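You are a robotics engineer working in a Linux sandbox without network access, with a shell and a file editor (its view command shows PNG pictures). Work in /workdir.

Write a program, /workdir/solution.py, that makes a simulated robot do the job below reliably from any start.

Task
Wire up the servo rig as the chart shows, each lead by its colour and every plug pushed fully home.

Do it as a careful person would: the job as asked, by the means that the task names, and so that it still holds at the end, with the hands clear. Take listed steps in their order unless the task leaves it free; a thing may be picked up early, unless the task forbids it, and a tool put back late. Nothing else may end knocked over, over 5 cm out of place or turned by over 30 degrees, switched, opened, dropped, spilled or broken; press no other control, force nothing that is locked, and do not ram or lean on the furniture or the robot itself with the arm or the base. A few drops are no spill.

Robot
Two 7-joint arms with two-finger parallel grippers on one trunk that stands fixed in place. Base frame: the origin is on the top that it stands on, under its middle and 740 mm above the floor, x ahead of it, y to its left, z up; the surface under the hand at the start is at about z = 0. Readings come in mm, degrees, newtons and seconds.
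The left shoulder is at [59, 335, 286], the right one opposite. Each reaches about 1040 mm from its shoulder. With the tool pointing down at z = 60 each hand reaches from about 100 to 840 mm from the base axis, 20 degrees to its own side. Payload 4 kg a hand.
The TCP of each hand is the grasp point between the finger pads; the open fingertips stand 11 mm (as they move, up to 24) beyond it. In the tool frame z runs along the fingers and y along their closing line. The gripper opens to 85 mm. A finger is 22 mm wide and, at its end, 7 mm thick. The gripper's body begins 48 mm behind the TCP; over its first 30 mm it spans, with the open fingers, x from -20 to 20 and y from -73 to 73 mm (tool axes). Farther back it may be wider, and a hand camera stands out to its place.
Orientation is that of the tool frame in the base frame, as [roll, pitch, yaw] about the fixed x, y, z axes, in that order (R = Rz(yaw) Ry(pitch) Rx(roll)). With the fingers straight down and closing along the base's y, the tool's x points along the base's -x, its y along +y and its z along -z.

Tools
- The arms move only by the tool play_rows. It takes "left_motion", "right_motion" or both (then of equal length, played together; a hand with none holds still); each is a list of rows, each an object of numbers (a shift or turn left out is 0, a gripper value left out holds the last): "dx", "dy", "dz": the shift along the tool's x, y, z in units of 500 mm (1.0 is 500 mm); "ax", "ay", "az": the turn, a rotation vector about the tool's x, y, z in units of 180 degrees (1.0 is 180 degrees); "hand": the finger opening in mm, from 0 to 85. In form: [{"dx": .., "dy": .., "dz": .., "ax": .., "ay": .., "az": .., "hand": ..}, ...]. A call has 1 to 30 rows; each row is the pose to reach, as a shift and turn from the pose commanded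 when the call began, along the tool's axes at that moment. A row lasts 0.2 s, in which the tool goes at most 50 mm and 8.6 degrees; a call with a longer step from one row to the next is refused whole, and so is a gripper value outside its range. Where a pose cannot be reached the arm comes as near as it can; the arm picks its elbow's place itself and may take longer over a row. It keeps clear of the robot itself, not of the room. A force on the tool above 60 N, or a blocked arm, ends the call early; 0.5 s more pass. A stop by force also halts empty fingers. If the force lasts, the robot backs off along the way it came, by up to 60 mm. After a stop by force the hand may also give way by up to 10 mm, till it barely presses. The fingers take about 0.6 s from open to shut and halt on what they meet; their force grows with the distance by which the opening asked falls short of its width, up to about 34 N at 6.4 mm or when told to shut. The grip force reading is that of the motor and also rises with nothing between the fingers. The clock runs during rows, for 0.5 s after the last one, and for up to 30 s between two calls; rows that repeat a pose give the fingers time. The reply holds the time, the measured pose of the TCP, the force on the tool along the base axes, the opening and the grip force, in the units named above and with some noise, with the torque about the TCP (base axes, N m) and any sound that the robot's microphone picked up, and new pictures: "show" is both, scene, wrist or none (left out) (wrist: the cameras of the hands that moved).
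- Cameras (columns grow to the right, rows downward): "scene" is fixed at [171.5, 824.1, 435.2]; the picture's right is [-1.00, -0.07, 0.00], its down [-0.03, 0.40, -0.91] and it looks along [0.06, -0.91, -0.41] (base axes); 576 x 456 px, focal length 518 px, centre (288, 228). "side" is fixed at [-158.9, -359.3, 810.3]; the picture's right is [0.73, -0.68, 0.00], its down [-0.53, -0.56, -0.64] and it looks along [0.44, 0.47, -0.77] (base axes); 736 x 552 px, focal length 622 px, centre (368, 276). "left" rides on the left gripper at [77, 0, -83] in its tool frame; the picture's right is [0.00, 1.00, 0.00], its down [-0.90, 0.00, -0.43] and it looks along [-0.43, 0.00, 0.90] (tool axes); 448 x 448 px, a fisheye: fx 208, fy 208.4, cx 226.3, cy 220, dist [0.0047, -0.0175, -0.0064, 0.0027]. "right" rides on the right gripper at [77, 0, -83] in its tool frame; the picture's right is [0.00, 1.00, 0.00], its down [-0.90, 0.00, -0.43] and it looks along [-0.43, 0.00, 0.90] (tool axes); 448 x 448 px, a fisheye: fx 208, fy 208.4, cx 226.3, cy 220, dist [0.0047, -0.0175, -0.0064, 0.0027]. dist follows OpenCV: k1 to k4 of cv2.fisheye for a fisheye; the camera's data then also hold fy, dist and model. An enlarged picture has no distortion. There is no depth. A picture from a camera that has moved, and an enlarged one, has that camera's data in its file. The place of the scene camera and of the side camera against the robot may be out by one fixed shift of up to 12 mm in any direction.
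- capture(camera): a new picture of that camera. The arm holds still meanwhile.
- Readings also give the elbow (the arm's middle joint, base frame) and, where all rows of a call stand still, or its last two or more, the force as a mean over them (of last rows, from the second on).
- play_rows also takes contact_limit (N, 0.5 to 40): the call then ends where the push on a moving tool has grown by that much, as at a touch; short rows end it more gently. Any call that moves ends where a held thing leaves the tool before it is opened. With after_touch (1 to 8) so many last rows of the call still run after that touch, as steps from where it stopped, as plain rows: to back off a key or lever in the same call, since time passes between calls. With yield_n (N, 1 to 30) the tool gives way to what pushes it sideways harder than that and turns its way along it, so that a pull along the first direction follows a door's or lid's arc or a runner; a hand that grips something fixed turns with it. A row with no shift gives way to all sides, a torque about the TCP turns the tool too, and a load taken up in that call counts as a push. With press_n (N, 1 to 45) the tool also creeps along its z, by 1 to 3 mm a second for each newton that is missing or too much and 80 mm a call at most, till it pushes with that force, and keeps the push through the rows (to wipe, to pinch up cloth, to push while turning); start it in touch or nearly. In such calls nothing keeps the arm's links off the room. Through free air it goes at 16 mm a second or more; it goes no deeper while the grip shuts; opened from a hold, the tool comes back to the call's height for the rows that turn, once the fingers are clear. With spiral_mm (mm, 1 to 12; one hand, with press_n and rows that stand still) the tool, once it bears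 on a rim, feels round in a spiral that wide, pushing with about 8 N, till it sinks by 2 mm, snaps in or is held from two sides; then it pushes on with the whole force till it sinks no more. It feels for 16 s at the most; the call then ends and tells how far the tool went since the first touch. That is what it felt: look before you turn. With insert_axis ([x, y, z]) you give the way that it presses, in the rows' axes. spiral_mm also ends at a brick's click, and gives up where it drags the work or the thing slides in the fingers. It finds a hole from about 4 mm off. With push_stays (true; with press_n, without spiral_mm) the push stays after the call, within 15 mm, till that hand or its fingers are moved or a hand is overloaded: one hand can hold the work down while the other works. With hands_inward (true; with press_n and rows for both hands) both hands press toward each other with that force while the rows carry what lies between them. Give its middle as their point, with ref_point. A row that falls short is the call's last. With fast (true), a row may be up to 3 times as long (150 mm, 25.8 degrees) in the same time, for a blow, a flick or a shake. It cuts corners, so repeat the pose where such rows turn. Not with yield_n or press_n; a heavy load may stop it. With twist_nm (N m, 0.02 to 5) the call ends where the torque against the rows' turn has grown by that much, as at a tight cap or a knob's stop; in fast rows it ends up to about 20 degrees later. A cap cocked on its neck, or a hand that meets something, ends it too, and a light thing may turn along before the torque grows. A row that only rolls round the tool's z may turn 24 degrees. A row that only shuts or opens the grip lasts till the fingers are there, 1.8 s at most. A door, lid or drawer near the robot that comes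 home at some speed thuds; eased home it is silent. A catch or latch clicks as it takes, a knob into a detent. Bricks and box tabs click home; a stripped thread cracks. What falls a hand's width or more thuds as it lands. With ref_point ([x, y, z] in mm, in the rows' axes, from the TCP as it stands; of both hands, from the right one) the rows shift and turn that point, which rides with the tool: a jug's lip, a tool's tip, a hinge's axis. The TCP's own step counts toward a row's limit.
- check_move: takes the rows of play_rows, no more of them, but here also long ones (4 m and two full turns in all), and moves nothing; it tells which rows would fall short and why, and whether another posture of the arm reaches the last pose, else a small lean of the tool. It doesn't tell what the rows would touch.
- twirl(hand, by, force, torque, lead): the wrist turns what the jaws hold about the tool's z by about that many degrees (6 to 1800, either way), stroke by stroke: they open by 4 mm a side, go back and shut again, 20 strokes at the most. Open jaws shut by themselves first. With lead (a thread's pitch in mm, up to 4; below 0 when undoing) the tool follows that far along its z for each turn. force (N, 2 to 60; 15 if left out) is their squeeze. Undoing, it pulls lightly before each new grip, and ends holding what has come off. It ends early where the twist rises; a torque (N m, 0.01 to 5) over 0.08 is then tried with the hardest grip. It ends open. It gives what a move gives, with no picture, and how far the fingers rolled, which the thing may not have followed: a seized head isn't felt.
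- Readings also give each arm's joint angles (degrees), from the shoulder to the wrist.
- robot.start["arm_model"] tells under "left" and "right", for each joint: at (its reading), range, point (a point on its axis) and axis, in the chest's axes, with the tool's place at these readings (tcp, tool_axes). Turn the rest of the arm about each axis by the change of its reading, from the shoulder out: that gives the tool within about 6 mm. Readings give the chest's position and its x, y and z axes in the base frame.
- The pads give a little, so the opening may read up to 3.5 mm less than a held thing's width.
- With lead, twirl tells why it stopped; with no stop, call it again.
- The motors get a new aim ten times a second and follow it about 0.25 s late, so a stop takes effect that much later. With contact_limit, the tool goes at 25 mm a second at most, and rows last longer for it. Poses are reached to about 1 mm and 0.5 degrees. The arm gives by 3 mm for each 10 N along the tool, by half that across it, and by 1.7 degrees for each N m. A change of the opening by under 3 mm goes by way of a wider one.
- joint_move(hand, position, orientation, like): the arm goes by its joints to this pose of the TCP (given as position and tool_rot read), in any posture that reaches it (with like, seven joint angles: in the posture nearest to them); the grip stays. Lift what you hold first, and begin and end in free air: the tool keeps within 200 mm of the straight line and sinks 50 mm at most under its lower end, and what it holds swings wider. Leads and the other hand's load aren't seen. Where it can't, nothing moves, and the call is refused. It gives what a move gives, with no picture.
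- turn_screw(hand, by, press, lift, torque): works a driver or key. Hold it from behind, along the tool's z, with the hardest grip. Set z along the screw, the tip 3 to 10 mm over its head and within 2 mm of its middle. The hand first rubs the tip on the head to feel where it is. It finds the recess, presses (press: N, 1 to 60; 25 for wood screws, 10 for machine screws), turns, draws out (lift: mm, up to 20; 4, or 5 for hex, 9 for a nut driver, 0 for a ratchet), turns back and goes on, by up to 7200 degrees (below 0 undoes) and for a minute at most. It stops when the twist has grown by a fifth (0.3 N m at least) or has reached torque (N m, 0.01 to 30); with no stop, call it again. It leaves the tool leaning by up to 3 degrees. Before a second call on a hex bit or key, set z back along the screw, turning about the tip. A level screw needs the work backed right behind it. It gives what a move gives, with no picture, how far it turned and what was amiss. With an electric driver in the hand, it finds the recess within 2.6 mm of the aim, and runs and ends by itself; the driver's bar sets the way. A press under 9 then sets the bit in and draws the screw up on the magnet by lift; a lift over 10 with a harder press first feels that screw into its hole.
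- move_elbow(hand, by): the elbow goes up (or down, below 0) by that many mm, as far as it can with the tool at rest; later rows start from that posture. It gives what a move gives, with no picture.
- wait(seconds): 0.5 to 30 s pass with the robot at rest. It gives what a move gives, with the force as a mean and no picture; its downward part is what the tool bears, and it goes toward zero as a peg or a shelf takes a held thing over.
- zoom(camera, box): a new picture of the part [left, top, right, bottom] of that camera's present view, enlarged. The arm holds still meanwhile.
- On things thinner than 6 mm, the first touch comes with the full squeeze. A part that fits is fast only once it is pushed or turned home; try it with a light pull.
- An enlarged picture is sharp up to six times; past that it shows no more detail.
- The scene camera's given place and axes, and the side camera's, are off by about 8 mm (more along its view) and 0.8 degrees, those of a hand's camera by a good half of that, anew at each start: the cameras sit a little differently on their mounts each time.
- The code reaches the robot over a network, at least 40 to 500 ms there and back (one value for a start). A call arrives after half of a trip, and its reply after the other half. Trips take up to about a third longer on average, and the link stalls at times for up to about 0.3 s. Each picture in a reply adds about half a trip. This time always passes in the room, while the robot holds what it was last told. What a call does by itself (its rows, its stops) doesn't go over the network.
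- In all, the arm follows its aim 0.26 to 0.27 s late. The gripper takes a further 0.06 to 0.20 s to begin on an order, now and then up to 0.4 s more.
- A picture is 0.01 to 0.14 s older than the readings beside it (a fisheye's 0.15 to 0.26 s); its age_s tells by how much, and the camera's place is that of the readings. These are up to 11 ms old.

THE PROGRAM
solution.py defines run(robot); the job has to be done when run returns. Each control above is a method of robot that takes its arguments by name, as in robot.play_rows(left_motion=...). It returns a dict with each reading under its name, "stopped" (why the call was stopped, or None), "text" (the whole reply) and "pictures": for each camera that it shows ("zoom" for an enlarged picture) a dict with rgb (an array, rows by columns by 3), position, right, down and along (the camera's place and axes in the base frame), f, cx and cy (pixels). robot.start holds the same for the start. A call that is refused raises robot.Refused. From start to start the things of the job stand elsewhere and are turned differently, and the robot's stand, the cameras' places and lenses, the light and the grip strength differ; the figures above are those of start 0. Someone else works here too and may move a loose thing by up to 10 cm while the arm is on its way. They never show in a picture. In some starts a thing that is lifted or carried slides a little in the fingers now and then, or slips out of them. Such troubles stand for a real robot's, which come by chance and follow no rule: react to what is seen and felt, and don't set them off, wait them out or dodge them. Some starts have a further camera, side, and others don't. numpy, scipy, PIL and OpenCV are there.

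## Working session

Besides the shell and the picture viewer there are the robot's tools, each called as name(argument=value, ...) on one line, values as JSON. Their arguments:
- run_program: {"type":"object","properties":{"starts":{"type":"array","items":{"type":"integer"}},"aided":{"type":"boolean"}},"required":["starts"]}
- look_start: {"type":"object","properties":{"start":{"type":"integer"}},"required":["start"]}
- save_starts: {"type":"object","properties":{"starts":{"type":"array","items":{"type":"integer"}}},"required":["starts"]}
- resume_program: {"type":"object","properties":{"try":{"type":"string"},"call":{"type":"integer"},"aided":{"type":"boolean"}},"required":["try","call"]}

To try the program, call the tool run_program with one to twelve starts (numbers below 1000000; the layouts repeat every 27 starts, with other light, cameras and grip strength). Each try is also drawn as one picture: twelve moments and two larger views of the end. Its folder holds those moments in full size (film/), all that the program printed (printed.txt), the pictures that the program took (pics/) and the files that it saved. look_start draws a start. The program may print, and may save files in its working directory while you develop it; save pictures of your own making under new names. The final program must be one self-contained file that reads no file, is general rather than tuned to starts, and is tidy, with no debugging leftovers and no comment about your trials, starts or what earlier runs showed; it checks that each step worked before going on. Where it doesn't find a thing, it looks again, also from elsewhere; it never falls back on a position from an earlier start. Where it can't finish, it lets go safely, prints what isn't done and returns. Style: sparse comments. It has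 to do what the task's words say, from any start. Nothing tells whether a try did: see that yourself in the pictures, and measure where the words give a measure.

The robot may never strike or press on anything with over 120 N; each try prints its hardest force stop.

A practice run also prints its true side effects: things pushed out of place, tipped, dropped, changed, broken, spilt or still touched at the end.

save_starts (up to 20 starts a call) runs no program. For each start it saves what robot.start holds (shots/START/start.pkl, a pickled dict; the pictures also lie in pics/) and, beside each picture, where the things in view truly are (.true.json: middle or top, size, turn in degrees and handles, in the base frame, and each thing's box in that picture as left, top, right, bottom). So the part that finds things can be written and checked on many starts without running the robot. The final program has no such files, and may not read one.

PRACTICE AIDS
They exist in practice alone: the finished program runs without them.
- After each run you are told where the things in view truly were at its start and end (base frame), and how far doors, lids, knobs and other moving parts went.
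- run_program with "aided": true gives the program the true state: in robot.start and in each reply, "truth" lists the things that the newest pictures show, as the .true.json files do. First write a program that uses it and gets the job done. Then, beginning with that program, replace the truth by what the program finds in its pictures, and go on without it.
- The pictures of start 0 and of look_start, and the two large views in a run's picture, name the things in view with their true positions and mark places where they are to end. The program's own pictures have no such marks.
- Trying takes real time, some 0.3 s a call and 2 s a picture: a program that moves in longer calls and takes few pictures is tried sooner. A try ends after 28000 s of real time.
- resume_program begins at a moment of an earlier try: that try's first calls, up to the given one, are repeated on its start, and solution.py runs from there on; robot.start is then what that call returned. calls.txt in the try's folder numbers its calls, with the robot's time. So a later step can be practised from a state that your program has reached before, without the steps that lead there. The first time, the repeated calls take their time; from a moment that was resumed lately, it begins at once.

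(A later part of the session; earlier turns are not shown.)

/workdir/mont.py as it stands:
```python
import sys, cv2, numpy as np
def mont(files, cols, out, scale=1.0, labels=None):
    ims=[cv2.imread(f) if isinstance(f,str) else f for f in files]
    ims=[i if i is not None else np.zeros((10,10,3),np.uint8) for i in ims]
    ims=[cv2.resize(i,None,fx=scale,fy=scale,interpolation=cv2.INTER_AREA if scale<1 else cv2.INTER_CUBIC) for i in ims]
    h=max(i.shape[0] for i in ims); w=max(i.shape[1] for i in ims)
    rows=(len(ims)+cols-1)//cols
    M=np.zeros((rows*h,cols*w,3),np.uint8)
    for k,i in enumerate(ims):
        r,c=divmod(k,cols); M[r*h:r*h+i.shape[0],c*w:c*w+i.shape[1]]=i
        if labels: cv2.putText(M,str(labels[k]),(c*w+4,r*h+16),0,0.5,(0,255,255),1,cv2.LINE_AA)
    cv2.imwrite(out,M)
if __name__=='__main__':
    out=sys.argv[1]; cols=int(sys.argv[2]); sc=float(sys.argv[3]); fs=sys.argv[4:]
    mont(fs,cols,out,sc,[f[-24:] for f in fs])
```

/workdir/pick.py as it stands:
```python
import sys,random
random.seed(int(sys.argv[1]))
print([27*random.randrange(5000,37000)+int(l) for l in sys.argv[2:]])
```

run_program(starts=[836903,642667,862205,206295,564127,809369,366462,167581,135398,263815,721439,653863])

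```text
start 836903: the program ran to its end; ended at 577 s after 295 calls; force stops 0; side effects: none; picture: runs/037_start836903/film.png
truly, at the start (base frame, mm): red lead middle [238.0, -231.0, 3.0]; red plug middle [227.0, -83.0, 7.0], turned -4.0 degrees; red plug middle [271.0, -86.0, 7.0], turned -4.0 degrees; yellow lead middle [273.0, 215.0, 3.0]; yellow plug middle [228.0, 71.0, 7.0], turned 171.0 degrees; yellow plug middle [271.0, 64.0, 7.0], turned 171.0 degrees; green lead middle [377.0, -252.0, 3.0]; green plug middle [371.0, -90.0, 7.0], turned 22.0 degrees; green plug middle [411.0, -73.0, 7.0], turned 22.0 degrees; blue lead middle [379.0, 156.0, 3.0]; blue plug middle [314.0, 23.0, 7.0], turned 162.0 degrees; blue plug middle [356.0, 10.0, 7.0], turned 162.0 degrees; wiring chart middle [642.0, 40.0, 161.0], turned -90.0 degrees; purple t-shirt middle [617.0, 550.0, 345.0]
truly, at the end (base frame, mm): red lead middle [289.0, 181.0, 10.0]; red plug middle [431.0, 240.0, 30.0], turned -90.0 degrees; red plug middle [431.0, 130.0, 30.0], turned -90.0 degrees; yellow lead middle [294.0, -70.0, 10.0]; yellow plug middle [433.0, -160.0, 30.0], turned -90.0 degrees; yellow plug middle [433.0, 40.0, 30.0], turned -90.0 degrees; green lead middle [282.0, 189.0, 9.0]; green plug middle [433.0, 350.0, 30.0], turned -90.0 degrees; green plug middle [433.0, -5.0, 30.0], turned -90.0 degrees; blue lead middle [296.0, -167.0, 10.0]; blue plug middle [431.0, -275.0, 30.0], turned -90.0 degrees; blue plug middle [431.0, -50.0, 30.0], turned -90.0 degrees
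Trying again: the red plug needed a better grip.
All eight plugs are home.

start 642667: the program ran to its end; ended at 572 s after 302 calls; force stops 0; side effects: none; picture: runs/037_start642667/film.png
truly, at the start (base frame, mm): red lead middle [217.0, -225.0, 4.0]; red plug middle [207.0, -73.0, 7.0], turned -2.0 degrees; red plug middle [249.0, -84.0, 7.0], turned -10.0 degrees; yellow lead middle [279.0, 300.0, 3.0]; yellow plug middle [232.0, 157.0, 7.0], turned 170.0 degrees; yellow plug middle [275.0, 150.0, 7.0], turned 170.0 degrees; green lead middle [275.0, -261.0, 3.0]; green plug middle [299.0, -83.0, 7.0], turned -13.0 degrees; green plug middle [342.0, -92.0, 7.0], turned -14.0 degrees; blue lead middle [324.0, 230.0, 3.0]; blue plug middle [282.0, 84.0, 7.0], turned -172.0 degrees; blue plug middle [326.0, 90.0, 7.0], turned -172.0 degrees; wiring chart middle [629.0, 28.0, 161.0], turned -89.0 degrees; purple t-shirt middle [617.0, 550.0, 345.0]
truly, at the end (base frame, mm): red lead middle [289.0, 186.0, 12.0]; red plug middle [431.0, 240.0, 30.0], turned -90.0 degrees; red plug middle [431.0, 130.0, 30.0], turned -90.0 degrees; yellow lead middle [294.0, -70.0, 9.0]; yellow plug middle [433.0, -160.0, 30.0], turned -90.0 degrees; yellow plug middle [433.0, 40.0, 30.0], turned -90.0 degrees; green lead middle [287.0, 194.0, 11.0]; green plug middle [433.0, 350.0, 30.0], turned -155.0 degrees; green plug middle [433.0, -5.0, 30.0], turned 90.0 degrees; blue lead middle [296.0, -154.0, 10.0]; blue plug middle [431.0, -275.0, 30.0], turned -90.0 degrees; blue plug middle [431.0, -50.0, 30.0], turned -90.0 degrees; purple t-shirt middle [617.0, 550.0, 345.0]
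Trying again: the red plug needed a better grip.
All eight plugs are home.

start 862205: the program ran to its end; ended at 657 s after 309 calls; force stops 0; side effects: none; picture: runs/037_start862205/film.png
truly, at the start (base frame, mm): red lead middle [126.0, -113.0, 3.0]; red plug middle [190.0, 21.0, 7.0], turned -34.0 degrees; red plug middle [227.0, -4.0, 7.0], turned -34.0 degrees; yellow lead middle [238.0, 330.0, 3.0]; yellow plug middle [158.0, 202.0, 7.0], turned 156.0 degrees; yellow plug middle [198.0, 185.0, 7.0], turned 156.0 degrees; green lead middle [257.0, -245.0, 3.0]; green plug middle [294.0, -68.0, 7.0], turned -19.0 degrees; green plug middle [336.0, -82.0, 7.0], turned -19.0 degrees; blue lead middle [242.0, 185.0, 7.0]; blue plug middle [281.0, 42.0, 7.0], turned -152.0 degrees; blue plug middle [320.0, 62.0, 7.0], turned -152.0 degrees; purple t-shirt middle [568.0, 550.0, 345.0]; wiring chart middle [578.0, 46.0, 161.0], turned -90.0 degrees
truly, at the end (base frame, mm): red lead middle [239.0, 193.0, 10.0]; red plug middle [381.0, 240.0, 30.0], turned -90.0 degrees; red plug middle [381.0, 130.0, 31.0], turned -90.0 degrees; yellow lead middle [244.0, -70.0, 9.0]; yellow plug middle [383.0, -160.0, 30.0], turned -90.0 degrees; yellow plug middle [383.0, 40.0, 30.0], turned -90.0 degrees; green lead middle [231.0, 178.0, 8.0]; green plug middle [383.0, 350.0, 30.0], turned -90.0 degrees; green plug middle [383.0, -5.0, 30.0], turned -90.0 degrees; blue lead middle [245.0, -167.0, 9.0]; blue plug middle [381.0, -275.0, 30.0], turned -91.0 degrees; blue plug middle [381.0, -50.0, 30.0], turned -90.0 degrees; purple t-shirt middle [568.0, 550.0, 345.0]
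Trying again: the green plug did not go into SERVO.
All eight plugs are home.

start 206295: the program ran to its end; ended at 610 s after 321 calls; force stops 0; side effects: none; picture: runs/037_start206295/film.png
truly, at the start (base frame, mm): red lead middle [248.0, -244.0, 3.0]; red plug middle [214.0, -99.0, 7.0], turned 4.0 degrees; red plug middle [258.0, -96.0, 7.0], turned 4.0 degrees; yellow lead middle [218.0, 231.0, 3.0]; yellow plug middle [223.0, 80.0, 7.0], turned -170.0 degrees; yellow plug middle [266.0, 88.0, 7.0], turned -170.0 degrees; green lead middle [406.0, -370.0, 3.0]; green plug middle [349.0, -199.0, 7.0], turned 11.0 degrees; green plug middle [392.0, -190.0, 7.0], turned 11.0 degrees; blue lead middle [327.0, 239.0, 3.0]; blue plug middle [361.0, 94.0, 7.0], turned -158.0 degrees; blue plug middle [402.0, 110.0, 7.0], turned -158.0 degrees; wiring chart middle [627.0, -47.0, 161.0], turned -89.0 degrees; purple t-shirt middle [618.0, 450.0, 345.0]
truly, at the end (base frame, mm): red lead middle [289.0, 80.0, 9.0]; red plug middle [431.0, 140.0, 30.0], turned -90.0 degrees; red plug middle [431.0, 30.0, 30.0], turned -90.0 degrees; yellow lead middle [294.0, -171.0, 9.0]; yellow plug middle [433.0, -260.0, 30.0], turned -90.0 degrees; yellow plug middle [433.0, -60.0, 30.0], turned -90.0 degrees; green lead middle [280.0, 79.0, 8.0]; green plug middle [433.0, 250.0, 30.0], turned -90.0 degrees; green plug middle [433.0, -105.0, 30.0], turned -90.0 degrees; blue lead middle [296.0, -270.0, 10.0]; blue plug middle [431.0, -375.0, 30.0], turned -90.0 degrees; blue plug middle [431.0, -150.0, 30.0], turned -90.0 degrees
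Trying again: the green plug needed a better grip.
Trying again: the red plug needed a better grip.
All eight plugs are home.

start 564127: the program ran to its end; ended at 547 s after 281 calls; force stops 0; side effects: none; picture: runs/037_start564127/film.png
truly, at the start (base frame, mm): red lead middle [259.0, -125.0, 3.0]; red plug middle [210.0, 16.0, 7.0], turned 12.0 degrees; red plug middle [250.0, 18.0, 7.0], turned -6.0 degrees; yellow lead middle [235.0, 301.0, 3.0]; yellow plug middle [239.0, 151.0, 7.0], turned -170.0 degrees; yellow plug middle [282.0, 158.0, 7.0], turned -170.0 degrees; green lead middle [290.0, -216.0, 3.0]; green plug middle [334.0, -46.0, 7.0], turned -24.0 degrees; green plug middle [377.0, -53.0, 7.0], turned -19.0 degrees; blue lead middle [409.0, 286.0, 3.0]; blue plug middle [359.0, 157.0, 7.0], turned 149.0 degrees; blue plug middle [397.0, 134.0, 7.0], turned 149.0 degrees; wiring chart middle [634.0, 97.0, 161.0], turned -91.0 degrees; purple t-shirt middle [617.0, 550.0, 345.0]
truly, at the end (base frame, mm): red lead middle [289.0, 182.0, 9.0]; red plug middle [431.0, 240.0, 30.0], turned -90.0 degrees; red plug middle [431.0, 130.0, 30.0], turned -90.0 degrees; yellow lead middle [295.0, -72.0, 10.0]; yellow plug middle [433.0, -160.0, 30.0], turned -90.0 degrees; yellow plug middle [433.0, 40.0, 30.0], turned -90.0 degrees; green lead middle [281.0, 181.0, 8.0]; green plug middle [433.0, 350.0, 30.0], turned -90.0 degrees; green plug middle [433.0, -5.0, 30.0], turned -90.0 degrees; blue lead middle [299.0, -182.0, 9.0]; blue plug middle [431.0, -275.0, 30.0], turned -90.0 degrees; blue plug middle [431.0, -50.0, 30.0], turned -90.0 degrees
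All eight plugs are home.

start 809369: the program ran to its end; ended at 566 s after 278 calls; force stops 0; side effects: none; picture: runs/037_start809369/film.png
truly, at the start (base frame, mm): red lead middle [254.0, -180.0, 3.0]; red plug middle [175.0, -54.0, 7.0], turned 23.0 degrees; red plug middle [216.0, -37.0, 7.0], turned 23.0 degrees; yellow lead middle [190.0, 212.0, 3.0]; yellow plug middle [189.0, 61.0, 7.0], turned -172.0 degrees; yellow plug middle [232.0, 67.0, 7.0], turned -172.0 degrees; green lead middle [364.0, -170.0, 3.0]; green plug middle [291.0, -5.0, 7.0], turned 17.0 degrees; green plug middle [333.0, 8.0, 7.0], turned 17.0 degrees; blue lead middle [306.0, 276.0, 3.0]; blue plug middle [365.0, 140.0, 7.0], turned -148.0 degrees; blue plug middle [402.0, 163.0, 7.0], turned -148.0 degrees; wiring chart middle [634.0, 97.0, 161.0], turned -92.0 degrees; purple t-shirt middle [618.0, 550.0, 345.0]
truly, at the end (base frame, mm): red lead middle [289.0, 177.0, 8.0]; red plug middle [431.0, 240.0, 29.0], turned -90.0 degrees; red plug middle [431.0, 130.0, 30.0], turned -90.0 degrees; yellow lead middle [295.0, -71.0, 9.0]; yellow plug middle [433.0, -160.0, 30.0], turned -90.0 degrees; yellow plug middle [433.0, 40.0, 30.0], turned -90.0 degrees; green lead middle [281.0, 163.0, 10.0]; green plug middle [433.0, 350.0, 30.0], turned 94.0 degrees; green plug middle [433.0, -5.0, 30.0], turned -90.0 degrees; blue lead middle [296.0, -171.0, 9.0]; blue plug middle [431.0, -275.0, 30.0], turned -90.0 degrees; blue plug middle [431.0, -50.0, 30.0], turned -90.0 degrees; purple t-shirt middle [618.0, 550.0, 345.0]
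All eight plugs are home.

start 366462: the program ran to its end; ended at 548 s after 279 calls; force stops 0; side effects: none; picture: runs/037_start366462/film.png
truly, at the start (base frame, mm): red lead middle [223.0, -225.0, 3.0]; red plug middle [198.0, -79.0, 7.0], turned 1.0 degrees; red plug middle [242.0, -78.0, 7.0], turned 1.0 degrees; yellow lead middle [247.0, 142.0, 3.0]; yellow plug middle [181.0, 13.0, 7.0], turned 150.0 degrees; yellow plug middle [219.0, -9.0, 7.0], turned 150.0 degrees; green lead middle [332.0, -151.0, 3.0]; green plug middle [316.0, 29.0, 7.0], turned -2.0 degrees; green plug middle [360.0, 27.0, 7.0], turned -2.0 degrees; blue lead middle [391.0, 316.0, 3.0]; blue plug middle [322.0, 184.0, 7.0], turned 161.0 degrees; blue plug middle [364.0, 170.0, 7.0], turned 161.0 degrees; purple t-shirt middle [617.0, 550.0, 345.0]; wiring chart middle [637.0, 25.0, 161.0], turned -90.0 degrees; light switch rocker middle [734.0, -450.0, 403.0], turned to 7.0 degrees (shut -7.0, open 7.0)
truly, at the end (base frame, mm): red lead middle [289.0, 182.0, 9.0]; red plug middle [431.0, 240.0, 30.0], turned -90.0 degrees; red plug middle [431.0, 130.0, 30.0], turned -90.0 degrees; yellow lead middle [297.0, -81.0, 10.0]; yellow plug middle [433.0, -160.0, 30.0], turned -90.0 degrees; yellow plug middle [433.0, 40.0, 30.0], turned -90.0 degrees; green lead middle [281.0, 179.0, 8.0]; green plug middle [433.0, 350.0, 30.0], turned -90.0 degrees; green plug middle [433.0, -5.0, 30.0], turned -90.0 degrees; blue lead middle [296.0, -170.0, 10.0]; blue plug middle [431.0, -275.0, 30.0], turned -90.0 degrees; blue plug middle [431.0, -50.0, 30.0], turned -90.0 degrees
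truly, parts that move: light switch rocker turns from -7 (shut) to 7 (open) degrees: 7 at the start, 7 to 7 on the way, 7 at the end
All eight plugs are home.

start 167581: the program ran to its end; ended at 585 s after 298 calls; force stops 0; side effects: none; picture: runs/037_start167581/film.png
truly, at the start (base frame, mm): red lead middle [233.0, -113.0, 4.0]; red plug middle [162.0, 18.0, 7.0], turned 19.0 degrees; red plug middle [204.0, 32.0, 7.0], turned 19.0 degrees; yellow lead middle [273.0, 372.0, 4.0]; yellow plug middle [248.0, 224.0, 7.0], turned 178.0 degrees; yellow plug middle [291.0, 222.0, 7.0], turned -178.0 degrees; green lead middle [283.0, -209.0, 3.0]; green plug middle [361.0, -51.0, 7.0], turned -30.0 degrees; green plug middle [400.0, -69.0, 7.0], turned -34.0 degrees; blue lead middle [335.0, 233.0, 3.0]; blue plug middle [364.0, 87.0, 7.0], turned -161.0 degrees; blue plug middle [405.0, 102.0, 7.0], turned -161.0 degrees; wiring chart middle [642.0, 40.0, 161.0], turned -90.0 degrees; purple t-shirt middle [617.0, 550.0, 345.0]; light switch rocker middle [734.0, -450.0, 403.0], turned to 7.0 degrees (shut -7.0, open 7.0)
truly, at the end (base frame, mm): red lead middle [289.0, 182.0, 8.0]; red plug middle [431.0, 240.0, 30.0], turned -90.0 degrees; red plug middle [431.0, 130.0, 30.0], turned -90.0 degrees; yellow lead middle [295.0, -70.0, 9.0]; yellow plug middle [433.0, -160.0, 30.0], turned -90.0 degrees; yellow plug middle [433.0, 40.0, 30.0], turned -90.0 degrees; green lead middle [281.0, 181.0, 8.0]; green plug middle [433.0, 350.0, 30.0], turned -90.0 degrees; green plug middle [433.0, -5.0, 30.0], turned -90.0 degrees; blue lead middle [296.0, -168.0, 11.0]; blue plug middle [431.0, -275.0, 30.0], turned -90.0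 degrees; blue plug middle [431.0, -50.0, 30.0], turned -90.0 degrees; purple t-shirt middle [617.0, 550.0, 345.0]
truly, parts that move: light switch rocker turns from -7 (shut) to 7 (open) degrees: 7 at the start, 7 to 7 on the way, 7 at the end
All eight plugs are home.

start 135398: the program ran to its end; ended at 596 s after 323 calls; force stops 0; side effects: none; picture: runs/037_start135398/film.png
truly, at the start (base frame, mm): red lead middle [204.0, -246.0, 3.0]; red plug middle [250.0, -105.0, 7.0], turned -27.0 degrees; red plug middle [289.0, -125.0, 7.0], turned -27.0 degrees; yellow lead middle [302.0, 319.0, 4.0]; yellow plug middle [216.0, 185.0, 7.0], turned 153.0 degrees; yellow plug middle [271.0, 179.0, 7.0], turned 150.0 degrees; green lead middle [370.0, -177.0, 3.0]; green plug middle [348.0, 2.0, 7.0], turned 0.0 degrees; green plug middle [392.0, 2.0, 7.0], turned 0.0 degrees; blue lead middle [352.0, 266.0, 3.0]; blue plug middle [364.0, 118.0, 7.0], turned -169.0 degrees; blue plug middle [406.0, 128.0, 7.0], turned -168.0 degrees; wiring chart middle [641.0, -26.0, 161.0], turned -90.0 degrees; purple t-shirt middle [617.0, 550.0, 345.0]
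truly, at the end (base frame, mm): red lead middle [289.0, 182.0, 9.0]; red plug middle [431.0, 240.0, 30.0], turned -90.0 degrees; red plug middle [431.0, 130.0, 30.0], turned -90.0 degrees; yellow lead middle [294.0, -66.0, 8.0]; yellow plug middle [433.0, -160.0, 30.0], turned -90.0 degrees; yellow plug middle [433.0, 40.0, 30.0], turned -90.0 degrees; green lead middle [281.0, 179.0, 8.0]; green plug middle [433.0, 350.0, 30.0], turned -90.0 degrees; green plug middle [433.0, -5.0, 30.0], turned -90.0 degrees; blue lead middle [296.0, -169.0, 10.0]; blue plug middle [431.0, -275.0, 30.0], turned -90.0 degrees; blue plug middle [431.0, -50.0, 30.0], turned -90.0 degrees; purple t-shirt middle [617.0, 550.0, 345.0]
Trying again: the red plug needed a better grip.
All eight plugs are home.

start 263815: the program ran to its end; ended at 649 s after 320 calls; force stops 0; side effects: none; picture: runs/037_start263815/film.png
truly, at the start (base frame, mm): red lead middle [343.0, -358.0, 3.0]; red plug middle [291.0, -219.0, 7.0], turned 12.0 degrees; red plug middle [334.0, -210.0, 7.0], turned 12.0 degrees; yellow lead middle [287.0, 30.0, 3.0]; yellow plug middle [202.0, -95.0, 7.0], turned 154.0 degrees; yellow plug middle [242.0, -114.0, 7.0], turned 154.0 degrees; green lead middle [358.0, -296.0, 4.0]; green plug middle [348.0, -121.0, 7.0], turned -4.0 degrees; green plug middle [392.0, -124.0, 7.0], turned -4.0 degrees; blue lead middle [299.0, 191.0, 3.0]; blue plug middle [357.0, 55.0, 7.0], turned -149.0 degrees; blue plug middle [395.0, 77.0, 7.0], turned -149.0 degrees; wiring chart middle [640.0, -37.0, 161.0], turned -90.0 degrees; purple t-shirt middle [617.0, 450.0, 345.0]
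truly, at the end (base frame, mm): red lead middle [289.0, 75.0, 10.0]; red plug middle [431.0, 140.0, 30.0], turned -90.0 degrees; red plug middle [431.0, 30.0, 31.0], turned -90.0 degrees; yellow lead middle [294.0, -168.0, 9.0]; yellow plug middle [433.0, -260.0, 30.0], turned -90.0 degrees; yellow plug middle [433.0, -60.0, 30.0], turned -90.0 degrees; green lead middle [282.0, 58.0, 8.0]; green plug middle [433.0, 250.0, 30.0], turned -28.0 degrees; green plug middle [433.0, -105.0, 30.0], turned -90.0 degrees; blue lead middle [296.0, -270.0, 10.0]; blue plug middle [431.0, -375.0, 30.0], turned -90.0 degrees; blue plug middle [431.0, -150.0, 30.0], turned -90.0 degrees
Trying again: the green plug needed a better grip.
Trying again: the red plug needed a better grip.
All eight plugs are home.

start 721439: the program ran to its end; ended at 702 s after 315 calls; force stops 0; side effects: none; picture: runs/037_start721439/film.png
truly, at the start (base frame, mm): red lead middle [246.0, -363.0, 3.0]; red plug middle [225.0, -216.0, 7.0], turned 0.0 degrees; red plug middle [269.0, -216.0, 7.0], turned 0.0 degrees; yellow lead middle [298.0, 229.0, 3.0]; yellow plug middle [253.0, 82.0, 7.0], turned 169.0 degrees; yellow plug middle [297.0, 82.0, 7.0], turned 179.0 degrees; green lead middle [326.0, -260.0, 3.0]; green plug middle [299.0, -81.0, 7.0], turned 1.0 degrees; green plug middle [343.0, -80.0, 7.0], turned 1.0 degrees; blue lead middle [367.0, 213.0, 4.0]; blue plug middle [364.0, 66.0, 7.0], turned -172.0 degrees; blue plug middle [407.0, 69.0, 7.0], turned -172.0 degrees; wiring chart middle [633.0, -48.0, 161.0], turned -91.0 degrees; purple t-shirt middle [617.0, 450.0, 345.0]
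truly, at the end (base frame, mm): red lead middle [289.0, 81.0, 8.0]; red plug middle [431.0, 140.0, 30.0], turned -90.0 degrees; red plug middle [431.0, 30.0, 30.0], turned -90.0 degrees; yellow lead middle [294.0, -166.0, 9.0]; yellow plug middle [434.0, -260.0, 30.0], turned -90.0 degrees; yellow plug middle [433.0, -60.0, 30.0], turned -90.0 degrees; green lead middle [280.0, 78.0, 8.0]; green plug middle [433.0, 250.0, 30.0], turned -90.0 degrees; green plug middle [433.0, -105.0, 30.0], turned -90.0 degrees; blue lead middle [296.0, -269.0, 9.0]; blue plug middle [431.0, -375.0, 30.0], turned -90.0 degrees; blue plug middle [431.0, -150.0, 29.0], turned -90.0 degrees
Trying again: the green plug needed a better grip.
Trying again: the red plug needed a better grip.
All eight plugs are home.

start 653863: the program ran to its end; ended at 700 s after 334 calls; force stops 0; side effects: none; picture: runs/037_start653863/film.png
truly, at the start (base frame, mm): red lead middle [186.0, -169.0, 5.0]; red plug middle [169.0, -17.0, 7.0], turned 6.0 degrees; red plug middle [192.0, -27.0, 7.0], turned 0.0 degrees; yellow lead middle [276.0, 253.0, 3.0]; yellow plug middle [204.0, 120.0, 7.0], turned 160.0 degrees; yellow plug middle [245.0, 105.0, 7.0], turned 160.0 degrees; green lead middle [222.0, -158.0, 3.0]; green plug middle [285.0, 11.0, 7.0], turned -24.0 degrees; green plug middle [324.0, -9.0, 7.0], turned -28.0 degrees; blue lead middle [419.0, 315.0, 25.0]; blue plug middle [354.0, 188.0, 7.0], turned 162.0 degrees; blue plug middle [395.0, 175.0, 7.0], turned 162.0 degrees; wiring chart middle [625.0, -10.0, 161.0], turned -91.0 degrees; purple t-shirt middle [618.0, 550.0, 345.0]
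truly, at the end (base frame, mm): red lead middle [289.0, 182.0, 9.0]; red plug middle [431.0, 240.0, 30.0], turned -90.0 degrees; red plug middle [431.0, 130.0, 30.0], turned -90.0 degrees; yellow lead middle [295.0, -69.0, 9.0]; yellow plug middle [433.0, -160.0, 30.0], turned -90.0 degrees; yellow plug middle [433.0, 40.0, 30.0], turned -90.0 degrees; green lead middle [281.0, 179.0, 8.0]; green plug middle [433.0, 350.0, 30.0], turned -90.0 degrees; green plug middle [433.0, -5.0, 30.0], turned -90.0 degrees; blue lead middle [307.0, -134.0, 8.0]; blue plug middle [431.0, -275.0, 30.0], turned -91.0 degrees; blue plug middle [431.0, -50.0, 30.0], turned -90.0 degrees; purple t-shirt middle [618.0, 550.0, 345.0]
Trying again: there was no room to grip the red plug.
Trying again: the blue plug lay on its edge.
Trying again: the blue plug lay on its edge.
All eight plugs are home.
```

```bash
cd /workdir && cat ends.py && python ends.py 037 && ls runs | tail -14 && ls runs/037_start263815 runs/037_start263815/film && ls runs/037_start263815/pics | tail -12
```

```text
import sys,glob,cv2
from mont import mont
ims=[];lab=[]
for d in sorted(glob.glob(f'runs/{sys.argv[1]}_*')):
    f=sorted(glob.glob(d+'/film/*.png'))[-1]; im=cv2.imread(f)
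    ims.append(im[100:400,66:466]); s=int(d.split('start')[1]); lab.append(f'{s} L{s%27}')
mont(ims,4,'v/a.png',float(sys.argv[2]) if len(sys.argv)>2 else 1.0,lab)
036_start951004
036_start968820
037_start135398
037_start167581
037_start206295
037_start263815
037_start366462
037_start564127
037_start642667
037_start653863
037_start721439
037_start809369
037_start836903
037_start862205
runs/037_start263815:
calls.txt
film
film.png
pics
printed.txt
solution.py

runs/037_start263815/film:
00_0s.png
01_31s.png
02_56s.png
03_92s.png
04_126s.png
05_165s.png
06_209s.png
07_261s.png
08_328s.png
09_427s.png
10_528s.png
11_649s.png
351_zoom.json
351_zoom.png
353_zoom.json
353_zoom.png
357_zoom.json
357_zoom.png
359_zoom.json
359_zoom.png
361_zoom.json
361_zoom.png
363_zoom.json
363_zoom.png
```

View /workdir/v/a.png

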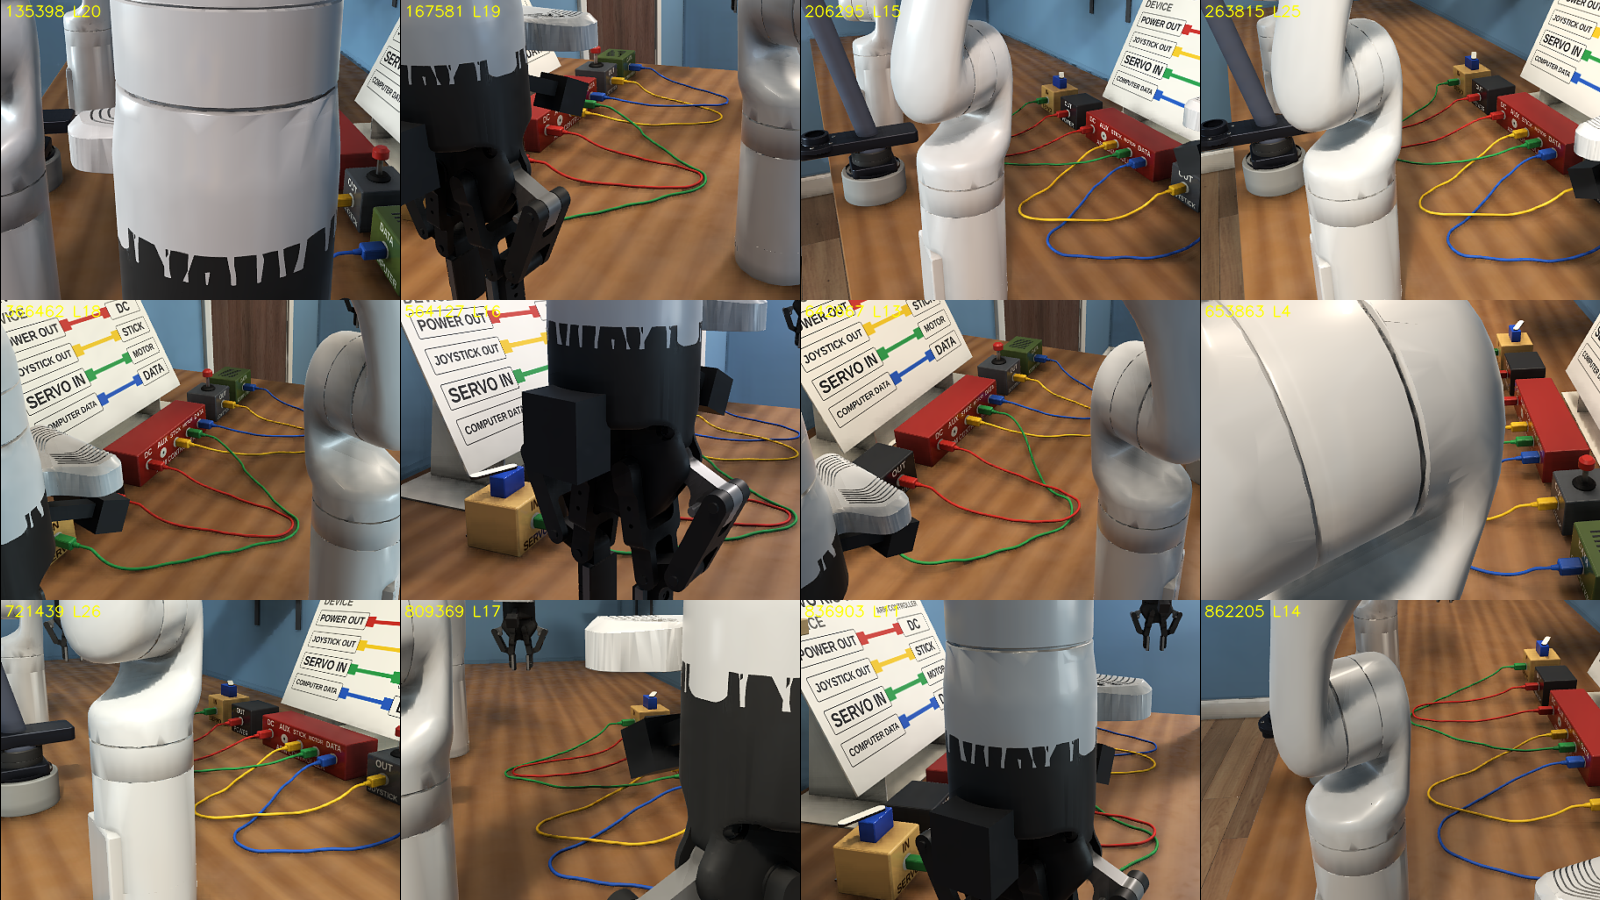

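```bash
cd /workdir && cat > last8.py <<'E'
import sys,glob,cv2,numpy as np
rows=[]
for d in sorted(glob.glob(f'runs/{sys.argv[1]}_*')):
    fs=sorted(glob.glob(d+'/pics/*_zoom.png'),key=lambda f:int(f.split('/')[-1].split('_')[0]))[-8:]
    ims=[]
    for f in fs:
        im=cv2.imread(f); h,w=im.shape[:2]
        ims.append(cv2.resize(im[int(h*.2):int(h*.8),int(w*.2):int(w*.8)],(190,190),interpolation=cv2.INTER_AREA))
    r=np.hstack(ims); cv2.putText(r,d.split('start')[1],(2,14),0,0.5,(0,255,255),1); rows.append(r)
cv2.imwrite('v/a.png',np.vstack(rows[:6])); cv2.imwrite('v/b.png',np.vstack(rows[6:]))
E
python last8.py 037
```

```text
(no output)
```

View /workdir/v/a.png

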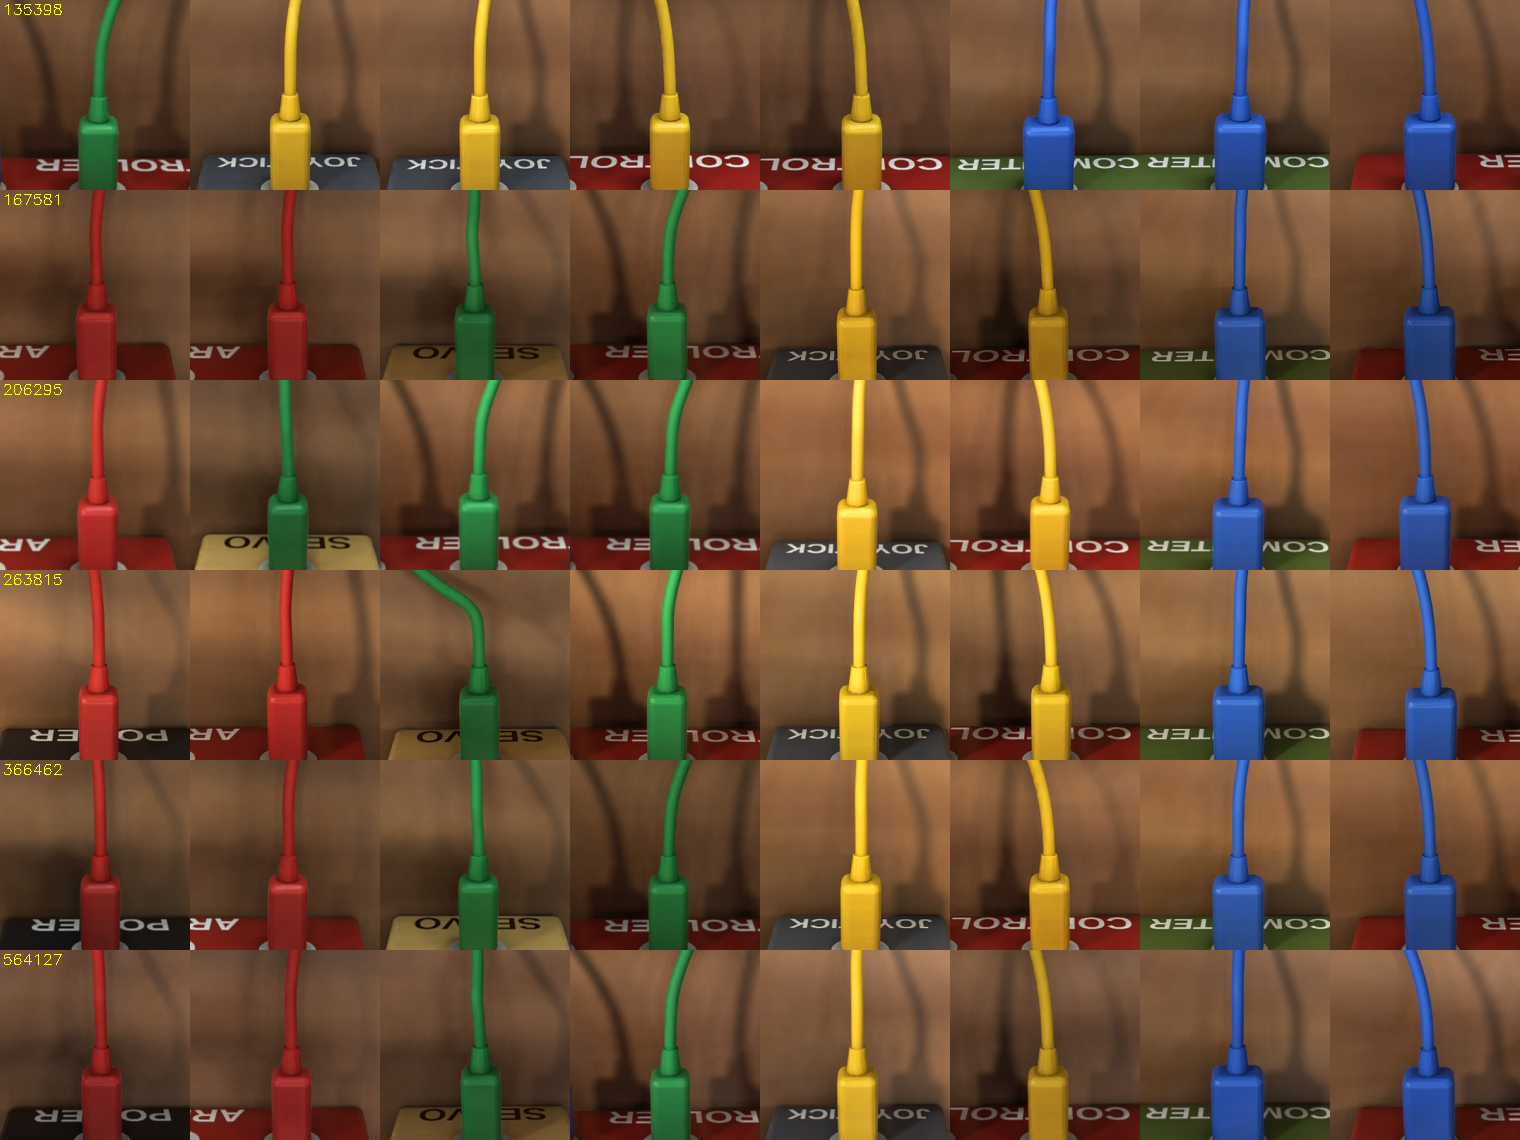

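View /workdir/v/b.png

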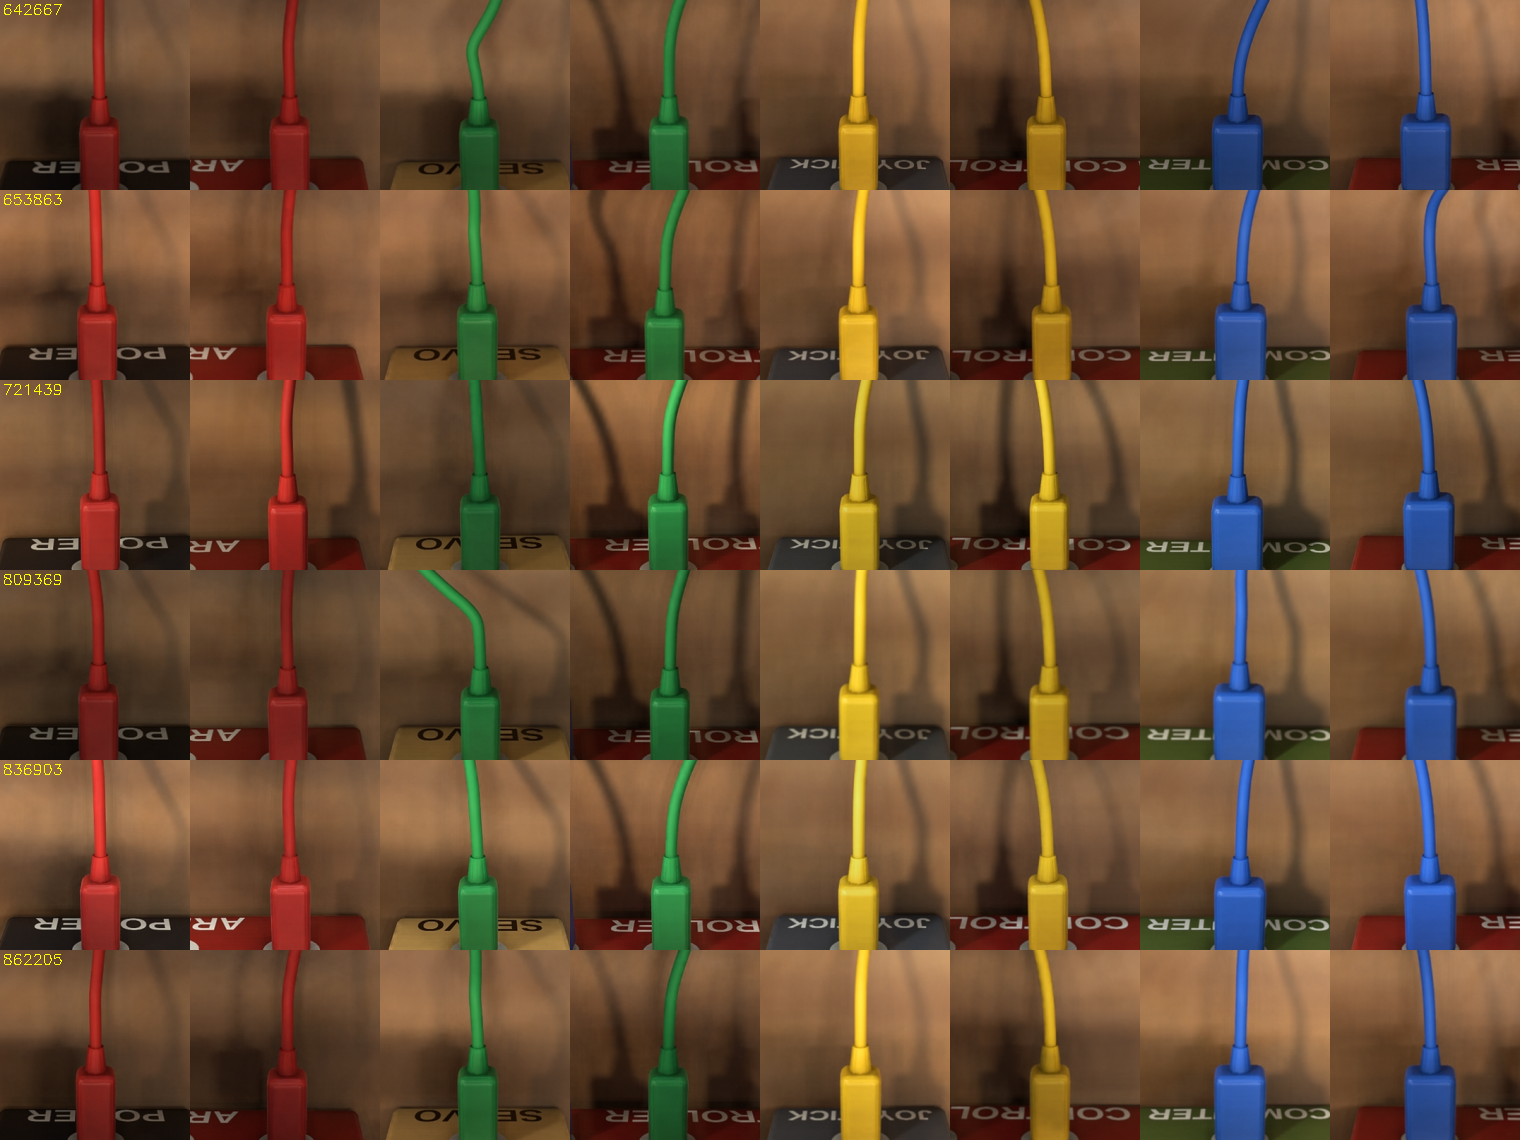

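```bash
cd /workdir && python - <<'E'
import glob,cv2,numpy as np
ims=[]
for s in (642667,263815,809369,564127):
    fs=sorted(glob.glob(f'runs/037_start{s}/pics/*_zoom.png'),key=lambda f:int(f.split('/')[-1].split('_')[0]))[-8:]
    im=cv2.resize(cv2.imread(fs[2]),(400,400)); cv2.putText(im,str(s),(2,14),0,0.5,(0,255,255),1); ims.append(im)
cv2.imwrite('v/a.png',np.hstack(ims))
E
python pick.py 7 21 22 23 24 9 12 0 1 2 3 5 6; cmp solution.py runs/037_start263815/solution.py && echo same
```

```text
[421518, 973615, 268484, 484323, 710892, 177726, 199071, 861598, 609095, 218271, 458519, 650598]
same
```

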